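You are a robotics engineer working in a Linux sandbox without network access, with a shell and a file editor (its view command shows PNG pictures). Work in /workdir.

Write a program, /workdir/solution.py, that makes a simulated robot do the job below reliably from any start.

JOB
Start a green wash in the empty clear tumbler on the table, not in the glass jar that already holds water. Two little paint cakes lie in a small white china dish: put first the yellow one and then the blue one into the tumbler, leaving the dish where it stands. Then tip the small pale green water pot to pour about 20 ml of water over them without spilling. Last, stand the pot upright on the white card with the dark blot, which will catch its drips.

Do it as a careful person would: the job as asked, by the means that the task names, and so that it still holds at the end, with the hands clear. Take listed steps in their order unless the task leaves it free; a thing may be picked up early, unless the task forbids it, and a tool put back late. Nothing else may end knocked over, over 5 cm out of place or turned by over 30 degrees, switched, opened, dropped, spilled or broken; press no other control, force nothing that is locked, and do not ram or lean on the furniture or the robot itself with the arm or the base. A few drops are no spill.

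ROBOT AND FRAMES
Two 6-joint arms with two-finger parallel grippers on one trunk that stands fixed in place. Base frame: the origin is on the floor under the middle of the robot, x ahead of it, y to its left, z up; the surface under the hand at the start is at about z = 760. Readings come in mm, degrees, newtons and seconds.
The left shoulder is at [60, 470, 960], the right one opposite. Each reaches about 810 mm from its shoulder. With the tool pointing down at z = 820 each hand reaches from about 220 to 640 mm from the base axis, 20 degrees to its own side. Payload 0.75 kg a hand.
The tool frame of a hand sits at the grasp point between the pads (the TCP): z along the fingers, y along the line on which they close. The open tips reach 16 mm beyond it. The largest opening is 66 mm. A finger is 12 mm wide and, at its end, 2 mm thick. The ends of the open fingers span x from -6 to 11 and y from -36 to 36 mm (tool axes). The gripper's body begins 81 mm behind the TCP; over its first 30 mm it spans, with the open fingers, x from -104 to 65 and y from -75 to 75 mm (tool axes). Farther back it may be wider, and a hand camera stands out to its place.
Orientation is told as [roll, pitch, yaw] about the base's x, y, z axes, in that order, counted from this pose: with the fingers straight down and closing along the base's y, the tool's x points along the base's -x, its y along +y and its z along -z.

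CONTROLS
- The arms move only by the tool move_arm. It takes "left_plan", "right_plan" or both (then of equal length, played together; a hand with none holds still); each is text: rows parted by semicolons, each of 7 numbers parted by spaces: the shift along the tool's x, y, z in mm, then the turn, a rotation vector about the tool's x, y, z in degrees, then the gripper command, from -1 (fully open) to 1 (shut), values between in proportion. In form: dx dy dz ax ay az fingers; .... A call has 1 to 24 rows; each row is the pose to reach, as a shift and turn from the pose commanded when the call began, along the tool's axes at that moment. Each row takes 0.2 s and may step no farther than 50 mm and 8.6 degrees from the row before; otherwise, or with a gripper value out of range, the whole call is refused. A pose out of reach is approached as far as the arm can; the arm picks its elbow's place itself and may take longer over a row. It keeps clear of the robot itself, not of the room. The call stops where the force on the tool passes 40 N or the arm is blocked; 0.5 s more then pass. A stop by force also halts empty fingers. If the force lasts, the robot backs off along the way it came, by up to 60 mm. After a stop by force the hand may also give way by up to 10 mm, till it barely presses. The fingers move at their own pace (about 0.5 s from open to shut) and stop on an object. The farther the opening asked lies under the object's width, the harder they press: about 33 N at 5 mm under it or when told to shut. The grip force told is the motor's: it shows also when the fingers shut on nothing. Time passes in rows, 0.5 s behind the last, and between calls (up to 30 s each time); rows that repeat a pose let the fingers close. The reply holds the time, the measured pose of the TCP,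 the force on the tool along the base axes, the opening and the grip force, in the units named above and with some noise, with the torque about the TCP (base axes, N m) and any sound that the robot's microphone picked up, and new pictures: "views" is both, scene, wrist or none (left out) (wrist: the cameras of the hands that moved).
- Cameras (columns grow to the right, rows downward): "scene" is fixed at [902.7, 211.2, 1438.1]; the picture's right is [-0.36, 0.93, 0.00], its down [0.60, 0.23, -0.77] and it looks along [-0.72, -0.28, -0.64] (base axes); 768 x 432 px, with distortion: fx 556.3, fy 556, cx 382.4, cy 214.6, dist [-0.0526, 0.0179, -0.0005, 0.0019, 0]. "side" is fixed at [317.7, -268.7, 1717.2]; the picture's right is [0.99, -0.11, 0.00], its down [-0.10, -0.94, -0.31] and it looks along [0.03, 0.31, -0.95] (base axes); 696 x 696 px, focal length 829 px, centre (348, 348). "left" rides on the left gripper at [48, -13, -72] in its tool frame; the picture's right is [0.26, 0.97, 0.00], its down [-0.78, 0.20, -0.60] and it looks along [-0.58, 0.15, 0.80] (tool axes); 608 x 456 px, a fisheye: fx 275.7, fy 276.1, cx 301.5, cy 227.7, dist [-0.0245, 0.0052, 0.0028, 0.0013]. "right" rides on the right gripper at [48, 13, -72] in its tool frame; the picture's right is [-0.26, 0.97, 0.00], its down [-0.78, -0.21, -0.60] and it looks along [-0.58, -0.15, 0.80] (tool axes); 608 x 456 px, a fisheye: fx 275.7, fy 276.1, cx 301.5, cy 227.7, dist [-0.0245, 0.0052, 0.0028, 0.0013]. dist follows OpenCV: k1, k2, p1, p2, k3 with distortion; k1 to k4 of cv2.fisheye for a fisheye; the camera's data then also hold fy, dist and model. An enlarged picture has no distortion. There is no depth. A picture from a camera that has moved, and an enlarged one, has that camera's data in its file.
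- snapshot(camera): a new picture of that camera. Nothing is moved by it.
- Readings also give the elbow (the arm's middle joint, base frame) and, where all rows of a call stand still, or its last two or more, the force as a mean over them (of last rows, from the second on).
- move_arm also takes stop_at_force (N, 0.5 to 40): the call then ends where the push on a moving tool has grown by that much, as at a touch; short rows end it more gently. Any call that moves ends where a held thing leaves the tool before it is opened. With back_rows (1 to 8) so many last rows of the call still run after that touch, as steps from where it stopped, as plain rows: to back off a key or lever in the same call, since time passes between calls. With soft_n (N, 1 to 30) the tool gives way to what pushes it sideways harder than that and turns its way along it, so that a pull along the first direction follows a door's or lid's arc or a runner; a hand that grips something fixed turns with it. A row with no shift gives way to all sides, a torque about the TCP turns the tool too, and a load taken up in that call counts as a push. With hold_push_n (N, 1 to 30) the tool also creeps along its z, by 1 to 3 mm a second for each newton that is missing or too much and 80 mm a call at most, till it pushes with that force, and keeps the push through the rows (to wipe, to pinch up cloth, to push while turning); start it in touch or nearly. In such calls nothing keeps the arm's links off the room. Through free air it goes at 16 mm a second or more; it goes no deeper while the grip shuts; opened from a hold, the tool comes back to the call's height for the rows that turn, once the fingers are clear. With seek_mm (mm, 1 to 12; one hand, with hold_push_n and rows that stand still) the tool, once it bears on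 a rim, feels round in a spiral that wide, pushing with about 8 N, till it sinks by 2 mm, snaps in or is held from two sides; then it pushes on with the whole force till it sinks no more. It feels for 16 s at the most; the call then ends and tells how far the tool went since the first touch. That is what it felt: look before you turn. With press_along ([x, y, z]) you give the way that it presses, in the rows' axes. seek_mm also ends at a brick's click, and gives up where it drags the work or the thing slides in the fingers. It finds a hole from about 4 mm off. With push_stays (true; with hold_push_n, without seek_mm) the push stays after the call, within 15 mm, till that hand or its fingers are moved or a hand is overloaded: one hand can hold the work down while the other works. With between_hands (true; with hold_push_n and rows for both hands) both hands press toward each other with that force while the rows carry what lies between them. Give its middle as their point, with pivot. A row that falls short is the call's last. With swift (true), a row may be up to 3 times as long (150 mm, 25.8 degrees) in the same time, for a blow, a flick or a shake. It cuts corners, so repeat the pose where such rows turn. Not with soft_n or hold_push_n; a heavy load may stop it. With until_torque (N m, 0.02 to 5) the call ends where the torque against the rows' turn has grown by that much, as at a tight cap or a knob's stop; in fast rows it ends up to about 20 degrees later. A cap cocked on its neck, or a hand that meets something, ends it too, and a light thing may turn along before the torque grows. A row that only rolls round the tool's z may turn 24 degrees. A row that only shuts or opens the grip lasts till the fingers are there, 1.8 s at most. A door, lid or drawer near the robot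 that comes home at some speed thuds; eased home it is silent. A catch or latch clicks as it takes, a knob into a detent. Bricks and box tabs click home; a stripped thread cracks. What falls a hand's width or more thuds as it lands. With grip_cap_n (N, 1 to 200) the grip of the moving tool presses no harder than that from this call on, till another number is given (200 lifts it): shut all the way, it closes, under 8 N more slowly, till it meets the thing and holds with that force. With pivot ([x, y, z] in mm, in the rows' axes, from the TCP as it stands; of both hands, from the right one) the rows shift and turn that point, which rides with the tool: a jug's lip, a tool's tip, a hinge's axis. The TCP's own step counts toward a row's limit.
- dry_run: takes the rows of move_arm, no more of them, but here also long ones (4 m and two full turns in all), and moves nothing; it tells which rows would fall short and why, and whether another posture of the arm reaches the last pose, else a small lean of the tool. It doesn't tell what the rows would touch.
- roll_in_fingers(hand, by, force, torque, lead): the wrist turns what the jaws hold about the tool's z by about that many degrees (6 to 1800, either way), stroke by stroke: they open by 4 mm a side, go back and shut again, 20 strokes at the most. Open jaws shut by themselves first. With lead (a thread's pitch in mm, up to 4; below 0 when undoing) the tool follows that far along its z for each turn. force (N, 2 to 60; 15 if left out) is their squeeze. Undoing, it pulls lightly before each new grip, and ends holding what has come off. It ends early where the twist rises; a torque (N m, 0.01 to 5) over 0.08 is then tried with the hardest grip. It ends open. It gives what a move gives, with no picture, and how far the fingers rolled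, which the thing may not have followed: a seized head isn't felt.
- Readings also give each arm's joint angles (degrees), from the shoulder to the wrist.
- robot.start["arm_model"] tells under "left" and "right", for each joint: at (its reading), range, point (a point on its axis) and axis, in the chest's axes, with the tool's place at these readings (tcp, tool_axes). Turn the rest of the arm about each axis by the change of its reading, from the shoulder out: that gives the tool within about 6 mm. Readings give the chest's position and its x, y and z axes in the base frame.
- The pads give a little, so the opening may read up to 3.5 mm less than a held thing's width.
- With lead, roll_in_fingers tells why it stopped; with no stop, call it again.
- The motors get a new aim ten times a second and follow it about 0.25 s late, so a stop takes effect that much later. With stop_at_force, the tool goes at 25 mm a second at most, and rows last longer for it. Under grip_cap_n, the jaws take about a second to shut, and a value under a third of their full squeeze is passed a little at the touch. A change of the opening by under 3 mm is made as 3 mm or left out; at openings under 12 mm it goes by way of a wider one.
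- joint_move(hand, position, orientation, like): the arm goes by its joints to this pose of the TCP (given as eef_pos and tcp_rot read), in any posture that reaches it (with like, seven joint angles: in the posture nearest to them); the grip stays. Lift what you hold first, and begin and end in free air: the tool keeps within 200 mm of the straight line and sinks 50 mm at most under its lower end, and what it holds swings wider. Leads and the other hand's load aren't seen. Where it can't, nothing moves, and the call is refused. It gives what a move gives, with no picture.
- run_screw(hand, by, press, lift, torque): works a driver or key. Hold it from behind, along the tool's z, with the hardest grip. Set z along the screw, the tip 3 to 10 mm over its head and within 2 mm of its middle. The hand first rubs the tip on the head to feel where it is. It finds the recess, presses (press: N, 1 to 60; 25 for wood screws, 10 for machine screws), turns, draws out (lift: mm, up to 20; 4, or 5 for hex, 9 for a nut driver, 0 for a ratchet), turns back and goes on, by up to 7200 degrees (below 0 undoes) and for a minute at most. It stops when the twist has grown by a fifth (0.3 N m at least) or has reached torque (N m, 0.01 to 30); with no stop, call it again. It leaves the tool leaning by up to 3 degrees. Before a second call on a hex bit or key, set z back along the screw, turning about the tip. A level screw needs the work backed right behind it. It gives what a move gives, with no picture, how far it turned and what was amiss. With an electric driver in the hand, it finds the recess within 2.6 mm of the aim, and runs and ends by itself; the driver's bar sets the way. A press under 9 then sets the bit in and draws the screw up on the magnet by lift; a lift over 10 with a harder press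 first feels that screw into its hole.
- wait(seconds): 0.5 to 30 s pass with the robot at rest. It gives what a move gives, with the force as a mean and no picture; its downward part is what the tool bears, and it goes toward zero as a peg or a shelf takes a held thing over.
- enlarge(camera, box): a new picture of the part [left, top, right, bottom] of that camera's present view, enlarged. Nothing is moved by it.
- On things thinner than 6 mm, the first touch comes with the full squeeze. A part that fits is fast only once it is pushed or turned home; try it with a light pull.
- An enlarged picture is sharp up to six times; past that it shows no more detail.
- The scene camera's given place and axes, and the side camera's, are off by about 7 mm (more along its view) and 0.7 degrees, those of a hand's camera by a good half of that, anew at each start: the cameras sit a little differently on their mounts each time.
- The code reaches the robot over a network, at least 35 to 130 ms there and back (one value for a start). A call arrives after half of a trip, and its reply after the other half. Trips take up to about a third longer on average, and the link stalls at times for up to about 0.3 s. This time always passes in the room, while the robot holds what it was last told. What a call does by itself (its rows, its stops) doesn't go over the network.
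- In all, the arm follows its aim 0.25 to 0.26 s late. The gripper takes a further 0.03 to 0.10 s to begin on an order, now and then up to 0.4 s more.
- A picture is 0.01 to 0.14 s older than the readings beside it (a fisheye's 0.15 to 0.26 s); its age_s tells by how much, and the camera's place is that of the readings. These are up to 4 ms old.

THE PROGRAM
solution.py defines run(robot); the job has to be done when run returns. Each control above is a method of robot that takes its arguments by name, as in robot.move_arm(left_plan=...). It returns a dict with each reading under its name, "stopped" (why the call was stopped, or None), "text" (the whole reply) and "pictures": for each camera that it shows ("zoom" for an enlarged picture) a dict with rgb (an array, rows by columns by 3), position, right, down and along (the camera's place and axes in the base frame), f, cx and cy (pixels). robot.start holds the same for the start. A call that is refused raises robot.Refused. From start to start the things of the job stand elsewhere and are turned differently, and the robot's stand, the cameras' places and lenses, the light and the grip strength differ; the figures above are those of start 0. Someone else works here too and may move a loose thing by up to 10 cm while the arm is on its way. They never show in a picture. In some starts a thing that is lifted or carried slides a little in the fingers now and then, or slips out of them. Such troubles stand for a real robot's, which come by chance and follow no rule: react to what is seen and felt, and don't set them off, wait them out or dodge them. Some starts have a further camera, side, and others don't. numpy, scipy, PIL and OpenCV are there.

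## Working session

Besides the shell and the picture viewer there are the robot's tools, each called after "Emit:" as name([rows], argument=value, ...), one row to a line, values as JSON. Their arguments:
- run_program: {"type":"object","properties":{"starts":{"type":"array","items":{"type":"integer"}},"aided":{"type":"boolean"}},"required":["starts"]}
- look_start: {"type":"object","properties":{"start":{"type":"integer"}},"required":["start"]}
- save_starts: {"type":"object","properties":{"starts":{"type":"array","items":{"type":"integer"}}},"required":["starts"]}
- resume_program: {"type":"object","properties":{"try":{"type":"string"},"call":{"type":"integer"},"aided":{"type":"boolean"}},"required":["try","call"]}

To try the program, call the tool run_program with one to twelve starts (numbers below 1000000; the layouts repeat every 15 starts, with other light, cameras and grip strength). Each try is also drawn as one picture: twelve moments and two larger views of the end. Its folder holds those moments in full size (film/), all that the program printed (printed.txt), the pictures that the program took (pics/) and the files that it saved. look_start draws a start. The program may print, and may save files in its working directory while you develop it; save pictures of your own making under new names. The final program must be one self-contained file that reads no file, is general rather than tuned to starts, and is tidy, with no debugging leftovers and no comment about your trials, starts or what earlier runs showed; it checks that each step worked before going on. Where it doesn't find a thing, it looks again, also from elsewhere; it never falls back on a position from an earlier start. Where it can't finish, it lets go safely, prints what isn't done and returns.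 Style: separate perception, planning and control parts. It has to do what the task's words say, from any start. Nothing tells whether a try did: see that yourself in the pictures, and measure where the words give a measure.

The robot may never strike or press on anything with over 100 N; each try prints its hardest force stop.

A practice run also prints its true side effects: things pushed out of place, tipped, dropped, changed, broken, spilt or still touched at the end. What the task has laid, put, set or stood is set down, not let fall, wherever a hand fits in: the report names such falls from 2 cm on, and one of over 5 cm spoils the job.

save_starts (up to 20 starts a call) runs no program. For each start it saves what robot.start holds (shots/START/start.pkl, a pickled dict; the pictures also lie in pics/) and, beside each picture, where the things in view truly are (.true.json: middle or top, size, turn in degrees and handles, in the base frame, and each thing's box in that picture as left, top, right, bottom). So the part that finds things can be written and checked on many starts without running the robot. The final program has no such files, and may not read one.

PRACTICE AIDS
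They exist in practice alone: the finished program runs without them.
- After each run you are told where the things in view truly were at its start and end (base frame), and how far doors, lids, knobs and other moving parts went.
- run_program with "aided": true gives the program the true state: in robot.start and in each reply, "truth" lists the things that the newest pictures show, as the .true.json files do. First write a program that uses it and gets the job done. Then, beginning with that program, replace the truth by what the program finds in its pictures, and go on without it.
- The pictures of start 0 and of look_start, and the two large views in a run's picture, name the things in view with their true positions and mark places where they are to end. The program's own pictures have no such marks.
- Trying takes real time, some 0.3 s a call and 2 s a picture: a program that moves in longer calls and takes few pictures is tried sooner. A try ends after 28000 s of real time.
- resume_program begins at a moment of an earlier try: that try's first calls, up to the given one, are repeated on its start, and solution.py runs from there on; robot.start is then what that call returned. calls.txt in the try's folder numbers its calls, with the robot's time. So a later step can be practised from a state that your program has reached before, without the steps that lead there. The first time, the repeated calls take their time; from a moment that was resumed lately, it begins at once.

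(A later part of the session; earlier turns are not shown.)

```bash
cd /workdir; ls; wc -l src/*.py dev/*.py; cat mk.sh; cat dev/x2.py
```

```text
dev
mk.sh
mont.py
old
pics
runs
shots
solution.py
src
start0
tab.py
v
   120 src/a_geom.py
   283 src/b_view.py
   104 src/c_edge.py
   166 src/d_things.py
    98 src/e_cake.py
   105 src/f_pot.py
    96 src/g_room.py
   128 src/h_arm.py
    99 src/i_clear.py
   237 src/j_plan.py
   223 src/k_ctrl.py
   177 src/m_bench.py
   163 src/n_cakes.py
   189 src/o_pot.py
    24 src/p_run.py
    84 dev/base.py
    61 dev/dbg.py
    19 dev/e1.py
    29 dev/e2.py
    29 dev/e3.py
    14 dev/e4.py
    26 dev/e5.py
    17 dev/e6.py
    11 dev/e7.py
    29 dev/e8.py
    32 dev/hull.py
    45 dev/kin.py
     9 dev/layouts.py
    37 dev/load.py
     9 dev/mont.py
    19 dev/plot.py
    48 dev/reg.py
    18 dev/t1.py
     2 dev/t2.py
    14 dev/t3.py
    17 dev/t4.py
    15 dev/x1.py
    28 dev/x2.py
  2824 total
#!/bin/bash
cd /workdir; cat "$@" > solution.py
np.set_printoptions(suppress=True,precision=1,linewidth=200)
GRIP='slant'
def tr(r,n='celadon water pot'):
    return [t for t in r.get('truth',[]) if t['name']==n][0]
def run(robot):
    p=np.array(tr(robot.start)['centre'],float); p[2]=760
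    side='right' if p[1]<100 else 'left'
    s=Servo(robot,side); L=s.linkage; out=[]
    def go(*t,pace=100): return s.follow(L.trace(straight(s.read_pose,*t),margin=-4),pace,30)
    def where():
        s.relax(rows=1,views='wrist'); t=tr(s.reading); return np.array(t['centre']),t['tilt']
    def grip(p):
        p=on_table(p[:2],3)
        if GRIP=='slant': return standing_tool(pot_in_hand(41,25),p,L.radial(p)+(56 if side=='right' else -56))
        return pose(p+UP*53,slanted(L.radial(p),12,0))
    t0=grip(p); s.follow(route(L,s.joints,L.joints(shifted(t0,UP*100),-4),hand_points(66)),230,40)
    for k in range(5):
        go(t0,pace=70); s.gap=0; s.relax(rows=6); g=s.read('finger_gap'); z0=787.5-s.read_pose[2,3]
        aside=-heading(L.radial(p))*60
        ok=go(shifted(t0,UP*118)); st='lift'
        if ok: ok=go(shifted(t0,UP*118+aside),pace=150) and go(shifted(t0,UP*118),pace=150); st='carry'
        h=s.read_pose[2,3]-t0[2,3]; q,tilt=where(); dz=q[2]-s.read_pose[2,3]-z0
        out.append('%.1f>%.1f dz%.0f t%d'%(g,s.read('finger_gap'),dz,tilt)+('' if ok else ' OUT %s h%.0f'%(st,h)))
        if not ok and tilt>15: break
        if ok and not go(shifted(t0,UP*(2-dz)),pace=70): out.append('OUT down')
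        s.gap=66; s.relax(rows=4); go(shifted(t0,UP*50)); q,tilt=where(); t0=grip(q)
        if tilt>15: break
    print(' | '.join(out))
```

```bash
cd /workdir; cat src/a_geom.py src/b_view.py src/c_edge.py
```

```text
"""Start a green wash: two paint cakes into the tumbler, 20 ml of water over them, pot onto the card.

Parts: geometry, perception (table map, things, water level), planning (arm model,
grasps, release, pour), control (soft-jointed arms) and the job itself.
Units are millimetres and degrees; poses are 4 x 4 matrices in the base frame.
"""
import copy
import itertools

import cv2
import numpy as np
from scipy.optimize import least_squares
from scipy.spatial.transform import Rotation

# ======================================================================================
# Geometry
# ======================================================================================

TABLE_Z = 760.0
UP = np.array([0.0, 0.0, 1.0])
TOOL_DOWN = np.diag([-1.0, 1.0, -1.0])


class Trouble(Exception):
    """A step of the job cannot be done."""


class Unseen(Trouble):
    """A thing is not made out where it was looked for."""

    def __init__(self, name):
        super().__init__(f"the {name} is not made out")
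        self.name = name


def unit(v):
    v = np.asarray(v, float)
    return v / (np.linalg.norm(v, axis=-1, keepdims=True) + 1e-12)


def turn(vector):
    """Rotation matrix of a rotation vector in degrees."""
    return cv2.Rodrigues(np.radians(np.asarray(vector, float)))[0]


def turn_of(matrix):
    """Rotation vector in degrees of a rotation matrix."""
    return np.degrees(Rotation.from_matrix(matrix).as_rotvec())


def pose(position, matrix=np.eye(3)):
    out = np.eye(4)
    out[:3, :3], out[:3, 3] = matrix, position
    return out


def inverse(t):
    return pose(-t[:3, :3].T @ t[:3, 3], t[:3, :3].T)


def apply(t, points):
    return np.asarray(points) @ t[:3, :3].T + t[:3, 3]


def nudged(t, change):
    """The pose shifted by change[:3] and turned in place by change[3:], along base axes."""
    return pose(t[:3, 3] + change[:3], turn(change[3:]) @ t[:3, :3])


def shifted(t, shift):
    return pose(t[:3, 3] + shift, t[:3, :3])


def blend(a, b, part):
    return pose(a[:3, 3] + part * (b[:3, 3] - a[:3, 3]),
                a[:3, :3] @ turn(part * turn_of(a[:3, :3].T @ b[:3, :3])))


def pose_gap(a, b):
    """Distance and angle between two poses."""
    return np.linalg.norm(a[:3, 3] - b[:3, 3]), np.linalg.norm(turn_of(a[:3, :3].T @ b[:3, :3]))


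def nearest_rotation(matrix):
    u, _, vt = np.linalg.svd(np.asarray(matrix, float))
    return u @ vt


def heading(azimuth):
    a = np.radians(azimuth)
    return np.array([np.cos(a), np.sin(a), 0.0])


def azimuth_of(v):
    return np.degrees(np.arctan2(v[1], v[0]))


def angle_between(a, b):
    return np.degrees(np.arccos(np.clip(unit(a) @ unit(b), -1, 1)))


def swing_to(a, b):
    """The least rotation that turns one direction into another."""
    return turn(unit(np.cross(a, b)) * angle_between(a, b))


def slanted(azimuth, slant, spin=0.0):
    """Tool axes: fingers down, leaning out toward the azimuth, spun about themselves."""
    return turn(UP * azimuth) @ turn([0, -slant, 0]) @ TOOL_DOWN @ turn(UP * spin)


def circle(radius, z=0.0, count=72):
    a = np.arange(count) * 2 * np.pi / count
    return np.c_[radius * np.cos(a), radius * np.sin(a), np.full(count, z)]


def on_table(xy, height=0.0):
    return np.array([xy[0], xy[1], TABLE_Z + height])


# ======================================================================================
# Perception: cameras and the map of the table
# ======================================================================================

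WOOD = np.array([175.0, 130.0, 90.0])


def blur(image, sigma):
    return cv2.GaussianBlur(np.asarray(image, np.float32), (0, 0), sigma)


def sample(image, pixels):
    """Bilinear values of an image at pixels given as an array [rows, columns, 2]."""
    return cv2.remap(image, np.asarray(pixels, np.float32), None, cv2.INTER_LINEAR,
                     borderMode=cv2.BORDER_REPLICATE)


class View:
    """A picture with its lens and the pose of its camera, as told and as corrected."""

    def __init__(self, picture):
        self.rgb = np.asarray(picture["rgb"])
        axes = nearest_rotation(np.array([picture["right"], picture["down"], picture["along"]]).T)
        self.told = pose(picture["position"], axes)
        self.pose = self.told.copy()
        self.focal = np.array([picture["f"], picture.get("fy", picture["f"])], float)
        self.model = picture.get("model")
        self.centre = np.array([picture["cx"], picture["cy"]], float) - 0.5
        self.dist = np.asarray(picture.get("dist", np.zeros(5)), float)
        self.size = np.array(self.rgb.shape[1::-1])
        self.gain = np.ones(3)
        self.hidden = None

    @property
    def eye(self):
        return self.pose[:3, 3]

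    def _spread(self, angle):
        k, a2 = self.dist, angle * angle
        return 1 + a2 * (k[0] + a2 * (k[1] + a2 * (k[2] + a2 * k[3])))

    def project_local(self, points):
        """Pixels of points given in the camera's own axes."""
        x, y, z = np.moveaxis(points, -1, 0)
        if self.model == "fisheye":
            r = np.hypot(x, y) + 1e-9
            angle = np.minimum(np.arctan2(r, z), 1.8)
            scale = angle * self._spread(angle) / r
            a, b = x * scale, y * scale
        else:
            z = np.maximum(z, 1e-3)
            a, b = x / z, y / z
            if self.model == "radial":
                k, r2 = self.dist, np.minimum(a * a + b * b, 2.0)
                g = 1 + r2 * (k[0] + r2 * (k[1] + r2 * k[4]))
                a, b = (a * g + 2 * k[2] * a * b + k[3] * (r2 + 2 * a * a),
                        b * g + k[2] * (r2 + 2 * b * b) + 2 * k[3] * a * b)
        return np.stack([a, b], -1) * self.focal + self.centre

    def project(self, points):
        return self.project_local((np.asarray(points) - self.eye) @ self.pose[:3, :3])

    def rays(self, pixels):
        """Unit directions in the base frame of a list of pixels."""
        flat = (np.asarray(pixels, float).reshape(-1, 2) - self.centre) / self.focal
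        if self.model == "fisheye":
            r = np.linalg.norm(flat, axis=1) + 1e-12
            angle = r
            for _ in range(8):
                angle = r / self._spread(angle)
            local = np.c_[flat * (np.sin(angle) / r)[:, None], np.cos(angle)]
        else:
            if self.model == "radial":
                flat = cv2.undistortPoints(flat[:, None], np.eye(3), self.dist)[:, 0]
            local = unit(np.c_[flat, np.ones(len(flat))])
        return local @ self.pose[:3, :3].T

    def on_plane(self, pixels, z):
        rays = self.rays(pixels)
        return self.eye + rays * ((z - self.eye[2]) / np.minimum(rays[:, 2], -1e-3))[:, None]

    def shows(self, pixels, margin=2):
        """Which pixels lie inside the picture and aren't covered by the camera's own hand."""
        ok = np.all((pixels >= margin) & (pixels <= self.size - 1 - margin), axis=-1)
        if self.model == "fisheye":
            ok &= np.linalg.norm(pixels - self.centre, axis=-1) < 0.48 * self.size[0]
        if self.hidden is not None:
            at = np.clip(np.round(pixels), 0, self.size - 1).astype(int)
            ok &= ~self.hidden[at[..., 1], at[..., 0]]
        return ok

    def mm_per_pixel(self, point):
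        return np.linalg.norm(np.asarray(point) - self.eye, axis=-1) / self.focal[0]

    def colours(self, sigma=0.7):
        """The picture with its colour cast and brightness evened out."""
        return blur(self.rgb, sigma) * self.gain.astype(np.float32)

    def balance(self):
        """Takes the wood of the table as the reference for colour."""
        pixels = self.project(TOP.grid(TABLE_Z)[100:500:8, 200:-200:8])
        seen = sample(self.rgb, pixels)[self.shows(pixels)].astype(float)
        wood = seen[(seen[:, 0] > 45) & (seen[:, 0] > 1.25 * seen[:, 2]) & (seen[:, 0] > 1.08 * seen[:, 1])]
        if len(wood) > 50:
            self.gain = WOOD / np.median(wood, axis=0)


class Sheet:
    """A level grid of points over the table, on which pictures are laid out flat."""

    def __init__(self, low, high, step=1.0):
        self.low, self.step = np.array(low, float), step
        self.shape = tuple(np.round((np.array(high) - self.low) / step).astype(int))
        self.xy = self.low + step * np.stack(np.indices(self.shape), -1)

    def away(self, xy):
        return np.linalg.norm(self.xy - xy, axis=-1)

    def peak(self, values):
        return self.xy.reshape(-1, 2)[values.argmax()]

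    def grid(self, z):
        return np.concatenate([self.xy, np.full(self.shape + (1,), z)], -1)

    def lay(self, view, image, z):
        """The image seen on the plane at height z, and where it is seen at all."""
        pixels = view.project(self.grid(z))
        return sample(image, pixels), view.shows(pixels)


TOP = Sheet([150, -560], [850, 700])
PATCH = 24


def grain(view):
    """The wood grain that a view shows, laid flat, and a weight for each point of it."""
    r, g, b = np.moveaxis(view.colours(2), -1, 0)
    wood = ((r > 50) & (r > 1.25 * b) & (r > 1.05 * g)).astype(np.uint8)
    wood = cv2.morphologyEx(wood, cv2.MORPH_CLOSE, np.ones((5, 5)))
    flat, seen = TOP.lay(view, np.dstack([view.rgb.mean(2), wood]).astype(np.float32), TABLE_Z)
    away = np.linalg.norm(TOP.grid(TABLE_Z) - view.eye, axis=-1)
    coarse = away ** 2 / (view.focal[0] * max(view.eye[2] - TABLE_Z, 1.0))
    seen &= (flat[..., 1] > 0.5) & (coarse < (3.5 if view.model == "fisheye" else 9.0))
    valid = cv2.erode(seen.astype(np.uint8), np.ones((5, 5))).astype(np.float32)
    grey = np.log(flat[..., 0] + 10) * valid
    near, wide = blur(valid, 1.2) + 1e-4, blur(valid, 5) + 1e-4
    detail = (blur(grey, 1.2) / near - blur(grey, 5) / wide) * valid
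    detail /= np.sqrt(blur(detail ** 2, 5) / wide + 1e-4)
    return detail, (valid / np.maximum(coarse, 0.8) ** 2).astype(np.float32)


def match_grain(first, second, search, step):
    """Pairs of table points (in the first, in the second) that show the same grain."""
    cover = [cv2.blur((g[1] > 0).astype(np.float32), (2 * PATCH, 2 * PATCH))[::step, ::step]
             for g in (first, second)]
    reach = PATCH + search
    a, b = np.pad(first[0], PATCH), np.pad(second[0], reach)
    pairs = []
    for i, j in np.argwhere((cover[0] > 0.8) & (cover[1] > 0.7)) * step:
        score = cv2.matchTemplate(b[i:i + 2 * reach + 1, j:j + 2 * reach + 1],
                                  a[i:i + 2 * PATCH + 1, j:j + 2 * PATCH + 1], cv2.TM_CCOEFF_NORMED)
        _, best, _, (v, u) = cv2.minMaxLoc(score)
        if best > 0.35 and 0 < min(u, v) and max(u, v) < 2 * search:
            pairs.append([i, j, i - search + u + peak_offset(score[u - 1:u + 2, v]),
                          j - search + v + peak_offset(score[u, v - 1:v + 2])])
    pairs = np.array(pairs).reshape(-1, 4)
    return pairs[:, :2] + TOP.low, pairs[:, 2:] + TOP.low


def peak_offset(three):
    """Where the top of a parabola through three values lies, from the middle one."""
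    before, middle, after = three
    return (after - before) / (2 * (2 * middle - before - after) + 1e-9)


def rays_to(camera, xy):
    return unit((np.c_[xy, np.full(len(xy), TABLE_Z)] - camera[:3, 3]) @ camera[:3, :3])


def table_hits(cameras, rays):
    """Where rays (in camera axes) meet the table; one camera for all rays, or one for each."""
    rays = np.einsum("...ij,...j->...i", cameras[..., :3, :3], rays)
    return cameras[..., :2, 3] + rays[:, :2] * ((TABLE_Z - cameras[..., 2, 3]) / rays[:, 2])[:, None]


class TableMap:
    """The grain of the table top. A camera that sees some of it can be located on it."""

    def __init__(self, views=()):
        self.total = np.zeros(TOP.shape, np.float32)
        self.weight = np.zeros(TOP.shape, np.float32)
        for view in views:
            self.add(view)

    def add(self, view):
        detail, weight = grain(view)
        self.total += detail * weight
        self.weight += weight

    def rescale(self, xy, factor):
        """Stretches the map about a point of the table."""
        warp = np.c_[factor * np.eye(2), (1 - factor) * (xy - TOP.low)[::-1]]
        self.total, self.weight = (cv2.warpAffine(layer, warp, TOP.shape[::-1]) for layer in (self.total, self.weight))

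    def locate(self, view, search=30, tolerance=1.0):
        """Corrects the view's pose. Returns whether the grain settled it."""
        known = (self.total / (self.weight + 1e-6), self.weight)
        guess, change = view.pose, np.zeros(6)
        slack = np.array([15, 15, 15, 5, 5, 5.0])
        for reach, step in ((search, 20), (7, 24), (4, 16)):
            here, there = match_grain(grain(view), known, reach, step)
            if len(here) >= 10 and reach == search:
                agree = cv2.findHomography(here, there, cv2.RANSAC, 2.5)[1][:, 0] > 0
                here, there = here[agree], there[agree]
            if len(here) < 10:
                view.pose = guess
                return False
            rays = rays_to(view.pose, here)
            fit = least_squares(
                lambda x: np.r_[(table_hits(nudged(guess, x), rays) - there).ravel(), x / slack],
                change, loss="cauchy", f_scale=tolerance / 2)
            change = fit.x
            view.pose = nudged(guess, change)
        good = np.linalg.norm(fit.fun[:-6].reshape(-1, 2), axis=1) < tolerance
        spread = np.sqrt(np.diag(np.linalg.inv(fit.jac.T @ fit.jac)))
        view.info = (len(good), int(good.sum()), spread[:3].max().round(2), spread[3:].max().round(2))
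        if good.sum() >= 25 and good.mean() > 0.5 and spread[3:].max() < 1.0:
            return True
        view.pose = guess
        return False


def adjust_views(views, by_hand):
    """Moves the cameras till all views agree on the grain. One hand's views share most of their error."""
    owner = [next((n for n, own in enumerate(by_hand) if view in own), None) for view in views]
    shared = 9 * len(by_hand)
    slack = np.r_[np.tile([5, 5, 5, 5, 5, 5, 3, 3, 3], len(by_hand)),
                  np.ravel([[8] * 3 + [0.7] * 3 if n is None else [1.2] * 3 + [0.5] * 3 for n in owner])]
    told_height = np.mean([view.told[2, 3] for view in views]) - TABLE_Z

    def cameras(x):
        out = []
        for view, n, own in zip(views, owner, x[shared:].reshape(-1, 6)):
            common = np.zeros(9) if n is None else x[9 * n:9 * n + 9]
            out.append(nudged(shifted(view.told @ pose(common[3:6], turn(common[6:])), common[:3]), own))
        return np.array(out)

    x = np.zeros(len(slack))
    for search, softness in ((10, 3.0), (4, 0.5)):
        grains, links = [grain(view) for view in views], []
        for i, j in zip(*np.triu_indices(len(views), 1)):
            here, there = match_grain(grains[i], grains[j], search, 40)
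            links.append(np.c_[np.tile([i, j], (len(here), 1)),
                               rays_to(views[i].pose, here), rays_to(views[j].pose, there)])
        links = np.vstack(links)
        first, second = links[:, :2].astype(int).T

        def misfit(x):
            at = cameras(x)
            gaps = (table_hits(at[first], links[:, 2:5]) - table_hits(at[second], links[:, 5:])).ravel()
            gaps *= told_height / (at[:, 2, 3].mean() - TABLE_Z)
            return np.r_[2 * softness * np.sign(gaps) * np.sqrt(np.log1p((gaps / softness) ** 2)), x / slack]

        x = least_squares(misfit, x, x_scale=slack, max_nfev=20).x
        for view, camera in zip(views, cameras(x)):
            view.pose = camera


def map_table(fixed, by_hand):
    """Returns the map made of the fixed cameras' and the hands' views, and the views that fit it."""
    views = fixed + [view for own in by_hand for view in own]
    for seed in views:
        placed, draft = [seed], TableMap([seed])
        for view in views * 2:
            if view not in placed and draft.locate(view, search=70, tolerance=3.0):
                draft.add(view)
                placed.append(view)
        if len(placed) >= 3:
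            adjust_views(placed, by_hand)
            return TableMap(placed), placed
    raise Trouble("the cameras' views of the table could not be matched")


# ======================================================================================
# Perception: edges, and the hand's own fingers
# ======================================================================================

TIP_Z = 16.0
FULL_GAP = 66.0
TIP_MIDDLE = np.array([3.5, 0.0, TIP_Z])


def normals_of(curve):
    """Unit normals of a closed curve of pixels, pointing outward."""
    along = unit(np.roll(curve, -1, 0) - np.roll(curve, 1, 0))
    normals = np.c_[along[:, 1], -along[:, 0]]
    return normals * np.sign(np.sum(normals * (curve - curve.mean(0))))


def profiles(image, points, normals, reach):
    """The image along each normal, every half pixel, and the offsets of these samples."""
    offsets = np.arange(-np.ceil(reach) - 1, np.ceil(reach) + 1.1, 0.5)
    return sample(image, points[:, None] + offsets[:, None] * normals[:, None]), offsets


def strongest(response, offsets):
    """Offset and height of the top of each row."""
    rows, top = np.arange(len(response)), 1 + response[:, 1:-1].argmax(1)
    fine = np.clip(peak_offset([response[rows, top + k] for k in (-1, 0, 1)]), -1, 1)
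    return offsets[top] + 0.5 * fine, response[rows, top]


def find_steps(image, points, normals, reach):
    """Where along each normal the image rises most steeply: the pixels and the rise per pixel."""
    values, offsets = profiles(image, points, normals, reach)
    offset, rise = strongest(values[:, 2:] - values[:, :-2], offsets[1:-1])
    return points + offset[:, None] * normals, rise


def finger_corners(gap, back):
    """Corners of the cross sections of the finger on the +y side, at distances back from its end.

    Shape [distances, 4, 3] in the tool frame: -x inside, +x inside, +x outside, -x outside.
    """
    d = np.asarray(back, float)
    low, high = -1.2 - 0.39 * np.minimum(d, 66), 8.2 + 0.205 * d + np.clip(d - 50, 0, 9)
    inside, outside = gap / 2 + 0.105 * d, gap / 2 + np.minimum(1.8 + 0.46 * d, 25.0)
    return np.stack([np.c_[x, y, TIP_Z - d] for x, y in
                     ((low, inside), (high, inside), (high, outside), (low, outside))], 1)


def fingertip_outline(gap):
    """Points along the fingertips' outline as the hand camera sees it, and the way that it runs."""
    corners = finger_corners(gap, np.linspace(0, 24, 9))
    end = corners[0, 0] + np.linspace(0.2, 0.8, 5)[:, None] * (corners[0, 1] - corners[0, 0])
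    edges = corners[:0:-1, 0], end, corners[1:, 2]
    points = np.vstack(edges)
    along = np.vstack([np.gradient(edge, axis=0) for edge in edges])
    mirror = np.array([1, -1, 1])
    return np.vstack([points, points * mirror]), np.vstack([along, -along * mirror])


def calibrate_mount(views, mount):
    """The hand camera's true pose in the tool frame, from its views of the open fingers."""
    grey = blur(np.mean([view.rgb.mean(2) for view in views], axis=0), 0.6)
    points, along = fingertip_outline(FULL_GAP)

    def outline(shift):
        return views[0].project_local((points - shift - mount[:3, 3]) @ mount[:3, :3])

    along = unit(outline(-0.01 * along) - outline(0))
    normals = np.c_[along[:, 1], -along[:, 0]]
    trials = (np.indices((19, 19, 19)).reshape(3, -1).T - 9) * 1.5
    pixels, level = outline(trials[:, None]), np.log(grey + 15)
    contrast = np.minimum(sample(level, pixels + 2 * normals) - sample(level, pixels - 2 * normals), 1.0)
    shift = trials[contrast.sum(1).argmax()]
    for reach in (5, 2):
        found, _ = find_steps(grey, outline(shift), normals, reach)
        fit = least_squares(lambda x: np.sum((outline(x) - found) * normals, 1), shift, loss="cauchy", f_scale=0.4)
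        shift = fit.x
    views[0].info = np.abs(fit.fun).mean()
    if np.median(np.abs(fit.fun)) > 0.8:
        raise Trouble("the fingers were not made out in the hand camera")
    return shifted(mount, shift)


def hand_shadow(view, tool, gap):
    """Mask of the pixels that the fingers and the gripper's body cover in a hand camera's view."""
    sections = finger_corners(gap, np.arange(0, 81, 5))
    pieces = [np.vstack(pair) * side for pair in zip(sections, sections[1:]) for side in ([1, 1, 1], [1, -1, 1])]
    pieces += [np.array([[x, y + dy, z] for x, z in ((-15, -62), (-90, -62), (-15, -78)) for dy in (0, 10)])
               for y in range(-80, 80, 10)]
    return shadow(view, tool, pieces)


def shadow(view, frame, pieces):
    """Mask of the pixels covered by convex pieces, each given by points in the frame."""
    mask = np.zeros(view.rgb.shape[:2], np.uint8)
    for piece in pieces:
        local = apply(inverse(view.pose) @ frame, piece)
        if local[:, 2].min() > 1:
            pixels = np.clip(view.project_local(local), -5000, 5000)
            cv2.fillConvexPoly(mask, cv2.convexHull(np.round(pixels).astype(np.int32)), 1)
    width = 2 * int(0.008 * view.focal[0]) + 1
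    return cv2.dilate(mask, np.ones((width, width))) > 0
```

```bash
cd /workdir; cat src/d_things.py src/e_cake.py src/f_pot.py
```

```text
# ======================================================================================
# Perception: where the things stand
# ======================================================================================

DISH_RADIUS, DISH_HEIGHT = 37.0, 24.6
TUMBLER_RADIUS, TUMBLER_HEIGHT = 38.7, 91.0
CARD_SIZE, CARD_THICKNESS = np.array([127.0, 89.0]), 1.3


def ramp(values, zero, one):
    return np.clip((values - zero) / (one - zero), 0, 1)


def tints(view, sigma=0.7):
    """For each pixel: green against red, blue against green (both as logarithms) and brightness."""
    r, g, b = np.moveaxis(view.colours(sigma) + 4, -1, 0)
    return np.log(g / r), np.log(b / g), np.maximum(g, b)


def whiteness(view):
    green, blue, light = tints(view)
    return (ramp(green, -0.22, -0.14) * ramp(green, 0.07, 0.02) * ramp(blue, -0.28, -0.19)
            * ramp(blue, 0.25, 0.15) * ramp(light, 90, 120))


def paint(view, colour):
    """How much each pixel looks like the yellow or the blue cake."""
    green, blue, light = tints(view)
    if colour == "yellow":
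        return ramp(blue, -0.6, -1.0) * ramp(green, -0.32, -0.22) * ramp(light, 70, 120)
    return ramp(blue, 0.15, 0.4) * ramp(green, 0.05, 0.2) * ramp(light, 45, 85)


def annulus(inner, outer):
    size = int(outer) + 2
    away = np.hypot(*(np.indices((2 * size + 1,) * 2) - size))
    weights = ramp(away, inner - 0.5, inner + 0.5) * ramp(away, outer + 0.5, outer - 0.5)
    return (weights / weights.sum()).astype(np.float32)


def mean_over(flat, seen, kernel):
    """Mean of a laid-out image under the kernel, and the share of the kernel that is seen."""
    share = cv2.filter2D(seen.astype(np.float32), -1, kernel, borderType=cv2.BORDER_CONSTANT)
    total = cv2.filter2D((flat * seen).astype(np.float32), -1, kernel, borderType=cv2.BORDER_CONSTANT)
    return total / np.maximum(share, 0.05), share


def dish_score(view, sheet):
    """A white disc at the rim's height with no white round it."""
    white, seen = sheet.lay(view, whiteness(view), TABLE_Z + DISH_HEIGHT)
    rim, share = mean_over(white, seen, annulus(27, 35))
    score = rim - mean_over(white, seen, annulus(40, 50))[0]
    for colour in ("yellow", "blue"):
        flat, _ = sheet.lay(view, paint(view, colour), TABLE_Z + 15)
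        score += 0.25 * ramp(mean_over(flat, seen, annulus(0, 28))[0], 0, 0.04)
    return score, share


def tumbler_score(view, sheet):
    """A thin dark ring at the rim's height."""
    grey, seen = sheet.lay(view, np.log(view.rgb.mean(2, dtype=np.float32) + 10), TABLE_Z + TUMBLER_HEIGHT)
    line = ramp(cv2.morphologyEx(blur(grey, 0.8), cv2.MORPH_BLACKHAT, np.ones((7, 7))), 0.1, 0.4)
    ring, share = mean_over(line, seen, annulus(TUMBLER_RADIUS - 1.5, TUMBLER_RADIUS + 1.5))
    beside = [mean_over(line, seen, annulus(TUMBLER_RADIUS + d - 2, TUMBLER_RADIUS + d + 2))[0] for d in (-7, 7)]
    return ring - np.maximum(*beside), share


def pot_score(view, sheet):
    """No wood's red wherever the pot's body would be, wood farther out, and pale green glaze at the mouth."""
    green, blue, light = tints(view)
    cool = ramp(green, -0.12, -0.04) * ramp(green, 0.35, 0.25) * ramp(blue, 0.3, 0.15)
    pale = ramp(green, -0.04, 0.02) * ramp(green - blue, 0.07, 0.14) * ramp(light, 50, 80)
    body, share = np.mean([mean_over(*sheet.lay(view, cool, TABLE_Z + height), annulus(0, radius))
                           for height, radius in ((8, 20), (27, 22), (52, 19))], axis=0)
    around = mean_over(*sheet.lay(view, cool, TABLE_Z + 27), annulus(32, 50))[0]
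    glaze = mean_over(*sheet.lay(view, pale, TABLE_Z + 52), annulus(0, 24))[0]
    return (body - around) * ramp(glaze, 0.04, 0.2), share


def card_score(view, sheet):
    """A dark spot amid white."""
    white, seen = sheet.lay(view, whiteness(view), TABLE_Z + 1)
    light, _ = sheet.lay(view, tints(view)[2], TABLE_Z + 1)
    paper, share = mean_over(white, seen, annulus(30, 42))
    blot = mean_over(ramp(light, 130, 90) * (1 - white), seen, annulus(0, 22))[0]
    return ramp(paper, 0.5, 1.0) * ramp(blot, 0.0, 0.3), share


def cake_score(colour, view, sheet):
    """A small patch of a cake's colour."""
    flat, seen = sheet.lay(view, paint(view, colour), TABLE_Z + 10)
    patch, share = mean_over(flat, seen, annulus(0, 8))
    return patch - 2 * mean_over(flat, seen, annulus(19, 27))[0], share


def bare_score(view, sheet):
    """Nothing but wood."""
    green, blue, light = tints(view, 1.5)
    wood = ramp(green, -0.12, -0.2) * ramp(blue, -0.12, -0.2) * ramp(blue, -0.9, -0.7) * ramp(light, 25, 45)
    return mean_over(*sheet.lay(view, wood, TABLE_Z), annulus(0, 28))


def score_maps(views, score, sheet):
    """Each view's score at each place of the sheet, and the share of the thing that it would see there."""
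    return np.swapaxes([score(view, sheet) for view in views], 0, 1)


def best_scores(views, score, sheet):
    """At each place of the sheet, the best score among the views that see the place well."""
    values, shares = score_maps(views, score, sheet)
    return np.max(values * ramp(shares, 0.5, 0.9), axis=0)


def white_edge(view, pixels, normals, reach):
    """Where white china gives way to wood."""
    colours = view.colours()
    found, rise = find_steps(colours[..., 0] - 1.9 * colours[..., 2], pixels, normals, reach)
    return found, rise > 8


def dark_line(view, pixels, normals, reach):
    """The middle of a dark line about 2 mm wide."""
    half = max(1.0, 1.2 / view.mm_per_pixel(view.on_plane(pixels[:1], TABLE_Z + TUMBLER_HEIGHT)[0]))
    grey = blur(np.log(view.rgb.mean(2) + 10), 0.7 * half)
    aside = int(round(4 * half))
    values, offsets = profiles(grey, pixels, normals, reach + aside / 2)
    depth = np.minimum(values[:, :-2 * aside], values[:, 2 * aside:]) - values[:, aside:-aside]
    offset, depth = strongest(depth, offsets[aside:-aside])
    return pixels + offset[:, None] * normals, depth > 0.08


def fit_rim(view, edge, xy, radius, height):
    """A level circle near xy: its centre, its radius as seen, and the share of its visible part that is borne out."""
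    xy = np.array(xy, float)
    for reach in (8, 3, 1.5):
        pixels = view.project(circle(radius, count=120) + on_table(xy, height))
        pixel = view.mm_per_pixel(on_table(xy, height))
        found, clear = edge(view, pixels, normals_of(pixels), max(2, reach / pixel))
        shown = view.shows(pixels)
        points = view.on_plane(found, TABLE_Z + height)[clear & shown, :2]
        if len(points) < 15:
            return xy, radius, 0.0
        fit = least_squares(lambda c: np.linalg.norm(points - c, axis=1) - radius, xy,
                            loss="cauchy", f_scale=reach / 6)
        xy = fit.x
    return xy, radius + np.median(fit.fun), np.sum(np.abs(fit.fun) < max(0.8, pixel)) / max(shown.sum(), 35)


def fit_card(views, near):
    """The card's middle near a point, its turn, and how clearly the views show its edges there."""
    sheet = Sheet(near - 130, near + 130, step=2.0)
    laid = [sheet.lay(view, whiteness(view), TABLE_Z + CARD_THICKNESS) for view in views]
    white = np.max([flat * seen for flat, seen in laid], axis=0)
    seen = np.any([seen for _, seen in laid], axis=0)
    close = sheet.away(near) < 35
    around = np.stack(np.indices((91, 91)), -1) * 2.0 - 90
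    fits = []
    for angle in range(0, 180, 3):
        beyond = np.max(np.abs(around @ turn(UP * angle)[:2, :2]) - CARD_SIZE / 2, axis=-1)
        bands = [(np.abs(beyond - middle) < 4).astype(np.float32) for middle in (-4, 4)]
        (inner, share), (outer, _) = (mean_over(white, seen, band / band.sum()) for band in bands)
        score = (inner - outer) * ramp(share, 0.1, 0.4) * close
        fits.append((sheet.peak(score), angle, score.max()))
    return max(fits, key=lambda fit: fit[2])


# ======================================================================================
# Perception: the paint cakes
# ======================================================================================

CAKE_HALF = np.array([12.0, 8.0, 4.0])
CAKE_CORNERS = (np.indices((2, 2, 2)).reshape(3, -1).T * 2 - 1) * CAKE_HALF
LABEL_FRAME = np.array([[sx * x, sy * y, CAKE_HALF[2]] for sx in (-1, 1) for sy in (-1, 1)
                        for x, y in ((10.25, 4.9), (9.85, 5.7), (9.05, 6.1))])
OTHER_COLOUR = {"yellow": "blue", "blue": "yellow"}


def cake_mask(view, colour):
    """Pixels of a cake's own colour, without the glow that it casts on white china."""
    r, g, b = np.moveaxis(view.colours(1.0), -1, 0)
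    strength, least = (g - b, 0.55) if colour == "yellow" else (b - r, 0.3)
    likely = paint(view, colour) > 0.5
    if likely.sum() < 20:
        return likely
    hue = (g > 0.7 * r) & (b < 0.6 * g) if colour == "yellow" else b > 1.2 * g
    mask = (hue & (strength > least * np.percentile(strength[likely], 80))).astype(np.uint8)
    return cv2.morphologyEx(mask, cv2.MORPH_CLOSE, np.ones((9, 9))) > 0


def thinned(pixels, most=120):
    return np.asarray(pixels[::len(pixels) // most + 1], float)


def cake_marks(view, colour, near, radius):
    """Of the largest patch of a cake's colour near a point: its outline, which of that is a
    free edge, and the pixels of the dark frame printed on it. None if there is no such patch."""
    pixel = view.mm_per_pixel(near)
    outlines = cv2.findContours(cake_mask(view, colour).astype(np.uint8), cv2.RETR_EXTERNAL, cv2.CHAIN_APPROX_NONE)[0]
    outlines = [o for o in outlines if np.linalg.norm(o[:, 0].mean(0) - view.project(near)) * pixel < radius]
    outline = max(outlines, key=cv2.contourArea, default=None)
    if outline is None or cv2.contourArea(outline) * pixel ** 2 < 60:
        return None
    patch = cv2.fillPoly(np.zeros(view.hidden.shape, np.uint8), [outline], 1)
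    inside = cv2.distanceTransform(patch, cv2.DIST_L2, 3) * pixel > 0.8
    light = view.colours(1.0)[..., 1 if colour == "yellow" else 2]
    width = 2 * int(0.8 / pixel) + 1
    dark = inside & (light < 0.75 * cv2.morphologyEx(light, cv2.MORPH_CLOSE, np.ones((width, width))))
    covers = cake_mask(view, OTHER_COLOUR[colour]) | view.hidden
    outline = thinned(outline[:, 0])
    away = sample(cv2.distanceTransform((~covers).astype(np.uint8), cv2.DIST_L2, 3), outline[None])[0]
    return outline, (away * pixel > 1.5) & view.shows(outline), thinned(np.argwhere(dark)[:, ::-1], 200)


def beyond_hull(corners, pixels):
    """How far pixels lie outside the convex hull of some corners (below 0 inside)."""
    hull = corners[cv2.convexHull(corners.astype(np.float32), returnPoints=False)[:, 0]]
    along = unit(np.roll(hull, -1, 0) - hull)
    normals = np.c_[along[:, 1], -along[:, 0]]
    return np.max(pixels @ normals.T - np.sum(hull * normals, 1), axis=1)


def fit_cake(views, colour, near, radius=45.0):
    """The pose of a cake near a point, from two or more close views, or None.

    Its sides may be too dark to show their colour, so the outline may run anywhere between
    that of the upper face and that of the whole cake.
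    """
    seen = [(view, *marks) for view in views if (marks := cake_marks(view, colour, near, radius))]
    if len(seen) < 2:
        return None

    def misfit(change, start):
        cake = nudged(start, change)
        corners = apply(cake, CAKE_CORNERS - 0.15 * np.sign(CAKE_CORNERS))
        axis = np.abs(start[2, :3]).argmax()
        upper = CAKE_CORNERS[:, axis] * start[2, axis] > 0
        gaps = []
        for view, outline, free, frame in seen:
            pixels, pixel = view.project(corners), view.mm_per_pixel(near)
            whole, face = beyond_hull(pixels, outline), beyond_hull(pixels[upper], outline)
            gaps.append(pixel * (np.maximum(whole, 0) + free * (np.minimum(face, 0) + 0.1 * np.minimum(whole, 0))))
            gaps.append(pixel * beyond_hull(view.project(apply(cake, LABEL_FRAME)), frame))
        return np.concatenate(gaps + [change / 30])

    flat = seen[0][0].on_plane(seen[0][1], near[2])[:, :2]
    middle, sides, angle = cv2.minAreaRect(flat.astype(np.float32))
    yaw = turn(UP * (angle + 90 * (sides[0] < sides[1])))
    lies = [[0, 0, 0], [0, 0, 90], *(sign * np.array(lie) for sign in (1, -1)
                                     for lie in ([35, 0, 0], [90, 0, 0], [0, 35, 0], [0, 80, 0]))]
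    starts = [pose([*middle, near[2]], yaw @ turn(lie)) for lie in lies]
    fits = [(least_squares(misfit, np.zeros(6), args=(start,), loss="cauchy", f_scale=0.5, max_nfev=25), start)
            for start in starts]
    fit, start = min(fits, key=lambda pair: pair[0].cost)
    views[0].info = np.percentile(np.abs(fit.fun[:-6]), 70)
    return nudged(start, fit.x) if np.percentile(np.abs(fit.fun[:-6]), 70) < 0.8 else None


def paint_within(view, colour, middle, radius):
    """Square millimetres of a cake's colour that a view shows on a level disc."""
    sheet = Sheet(middle[:2] - radius, middle[:2] + radius)
    flat, seen = sheet.lay(view, paint(view, colour), middle[2])
    return np.sum(flat * seen * (sheet.away(middle[:2]) < radius))


# ======================================================================================
# Perception: the pot and its water
# ======================================================================================

POT_OUTSIDE = np.array([[16.0, 0.0], [23.8, 8.6], [24.0, 29.6], [18.0, 45.1], [21.0, 54.2]])
POT_INSIDE = np.array([[15.0, 2.5], [21.5, 9.6], [21.5, 29.0], [15.5, 44.9], [19.25, 54.9]])
POT_NECK, POT_MOUTH = POT_INSIDE[-2:]


def radius_at(profile, z):
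    return np.interp(z, profile[:, 1], profile[:, 0])


POT_POINTS = np.vstack([circle(radius_at(POT_OUTSIDE, z), z, count=24) for z in (0, 4, 8.6, 19, 29.6, 37, 45, 55)])


def seen_through(eye, points, ring, margin=0.0):
    """Which points of an upright round thing are seen within one of its rings (radius, height)."""
    crossing = eye + (points - eye) * ((ring[1] - eye[2]) / (points[:, 2] - eye[2] + 1e-9))[:, None]
    return np.hypot(crossing[:, 0], crossing[:, 1]) < ring[0] - margin


def pot_edges(view, pot):
    """Points of the pot (in its frame) that a view shows as edges, with normals toward the pot's paler side."""
    eye = apply(inverse(pot), view.eye)
    heights = np.arange(POT_OUTSIDE[0, 1], POT_OUTSIDE[-1, 1])
    body = np.c_[radius_at(POT_OUTSIDE, heights), heights]
    points, normals = [], []
    for ring in POT_OUTSIDE[[1, 2, 4]]:
        around = circle(*ring, count=90)
        beyond = circle(ring[0] + 0.4, ring[1], count=90)
        free = ~np.any([seen_through(eye, beyond, other) for other in body], axis=0)
        points.append(around[free])
        normals.append(-normals_of(view.project(apply(pot, around)))[free])
    for ring, other in ((POT_MOUTH, POT_NECK), (POT_NECK, POT_MOUTH)):
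        around = circle(*ring, count=90)
        free = seen_through(eye, around, other, 0.5) & (around[:, :2] @ unit(eye[:2]) > -0.3 * ring[0])
        points.append(around[free])
        normals.append(normals_of(view.project(apply(pot, around)))[free])
    return np.vstack(points), np.vstack(normals)


def fit_pot(view, guess, standing=False):
    """The pot's pose near a guess, and the share of its visible edges that the view bears out."""
    colours = view.colours(1.0)
    pale = 2 * colours[..., 1] - 1.5 * colours[..., 0]
    pixel = view.mm_per_pixel(apply(guess, UP * 45))
    free = np.array([1, 1, 0, 0, 0, 0] if standing else [1, 1, 1, 1, 1, 0])
    middle = pose(UP * 40)

    def placed(x):
        return guess @ middle @ pose((x * free)[:3], turn((x * free)[3:])) @ inverse(middle)

    x = np.zeros(6)
    for reach in (6, 4, 2, 1, 1):
        points, normals = pot_edges(view, placed(x))
        pixels = view.project(apply(placed(x), points))
        found, rise = find_steps(pale, pixels, normals, max(2, reach / pixel))
        shown = view.shows(pixels)
        use = shown & (rise > 4)
        if use.sum() < 30:
            return guess, 0.0
        fit = least_squares(
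            lambda x: np.r_[pixel * np.sum((view.project(apply(placed(x), points)) - found) * normals, 1)[use], x / 50],
            x, loss="cauchy", f_scale=reach / 6)
        x = fit.x
    return placed(x), np.sum(np.abs(fit.fun[:-6]) < max(0.35, pixel)) / shown.sum()


def water_level(view, pot):
    """Height of the water in a nearly upright pot, from its edge on the far wall, or None."""
    colours = view.colours(1.2) + 4
    bluish = np.log(colours[..., 2] / colours[..., 1])
    eye, up = apply(inverse(pot), view.eye), pot[2, :3]
    levels, steps = np.arange(4, 43, 0.25), []
    for level in levels:
        edge = circle(radius_at(POT_INSIDE, level), level, count=120)
        edge[:, 2] -= edge[:, :2] @ up[:2] / up[2]
        pixels = view.project(apply(pot, edge))
        shown = seen_through(eye, edge, POT_MOUTH, 1) & seen_through(eye, edge, POT_NECK, 0.8) & view.shows(pixels)
        aside = normals_of(pixels) * max(1.0, 0.25 / view.mm_per_pixel(pot[:3, 3]))
        step = sample(bluish, np.array([pixels - aside, pixels + aside]))[:, shown]
        steps.append(np.mean(np.clip(step[0] - step[1], -0.2, 0.2)) if shown.sum() > 10 else 0.0)
    best = 1 + int(np.argmax(steps[1:-1]))
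    view.info = (round(steps[best], 3), round(np.max(np.array(steps)[np.abs(levels - levels[best]) > 2]), 3))
    return levels[best] + 0.25 * peak_offset(steps[best - 1:best + 2]) if steps[best] > 0.03 else None


def water_below(level, tilt=0.0):
    """Millilitres in the pot under a level surface that cuts its axis at the given height."""
    z = np.arange(POT_INSIDE[0, 1], POT_MOUTH[1], 0.1) + 0.05
    radius = radius_at(POT_INSIDE, z)
    dry = np.arccos(np.clip((level - z) / (radius * np.tan(np.radians(tilt)) + 1e-9), -1, 1))
    return np.sum(radius ** 2 * (np.pi - dry + np.sin(dry) * np.cos(dry))) * 0.1 / 1000


def tilt_that_leaves(millilitres):
    """The tilt at which the water runs out over the neck and the lip till so much is left."""
    tilts = np.arange(88, 20, -1.0)
    left = [max(water_below(z - r * np.tan(np.radians(tilt)), tilt) for r, z in (POT_NECK, POT_MOUTH))
            for tilt in tilts]
    return np.interp(millilitres, left, tilts)
```

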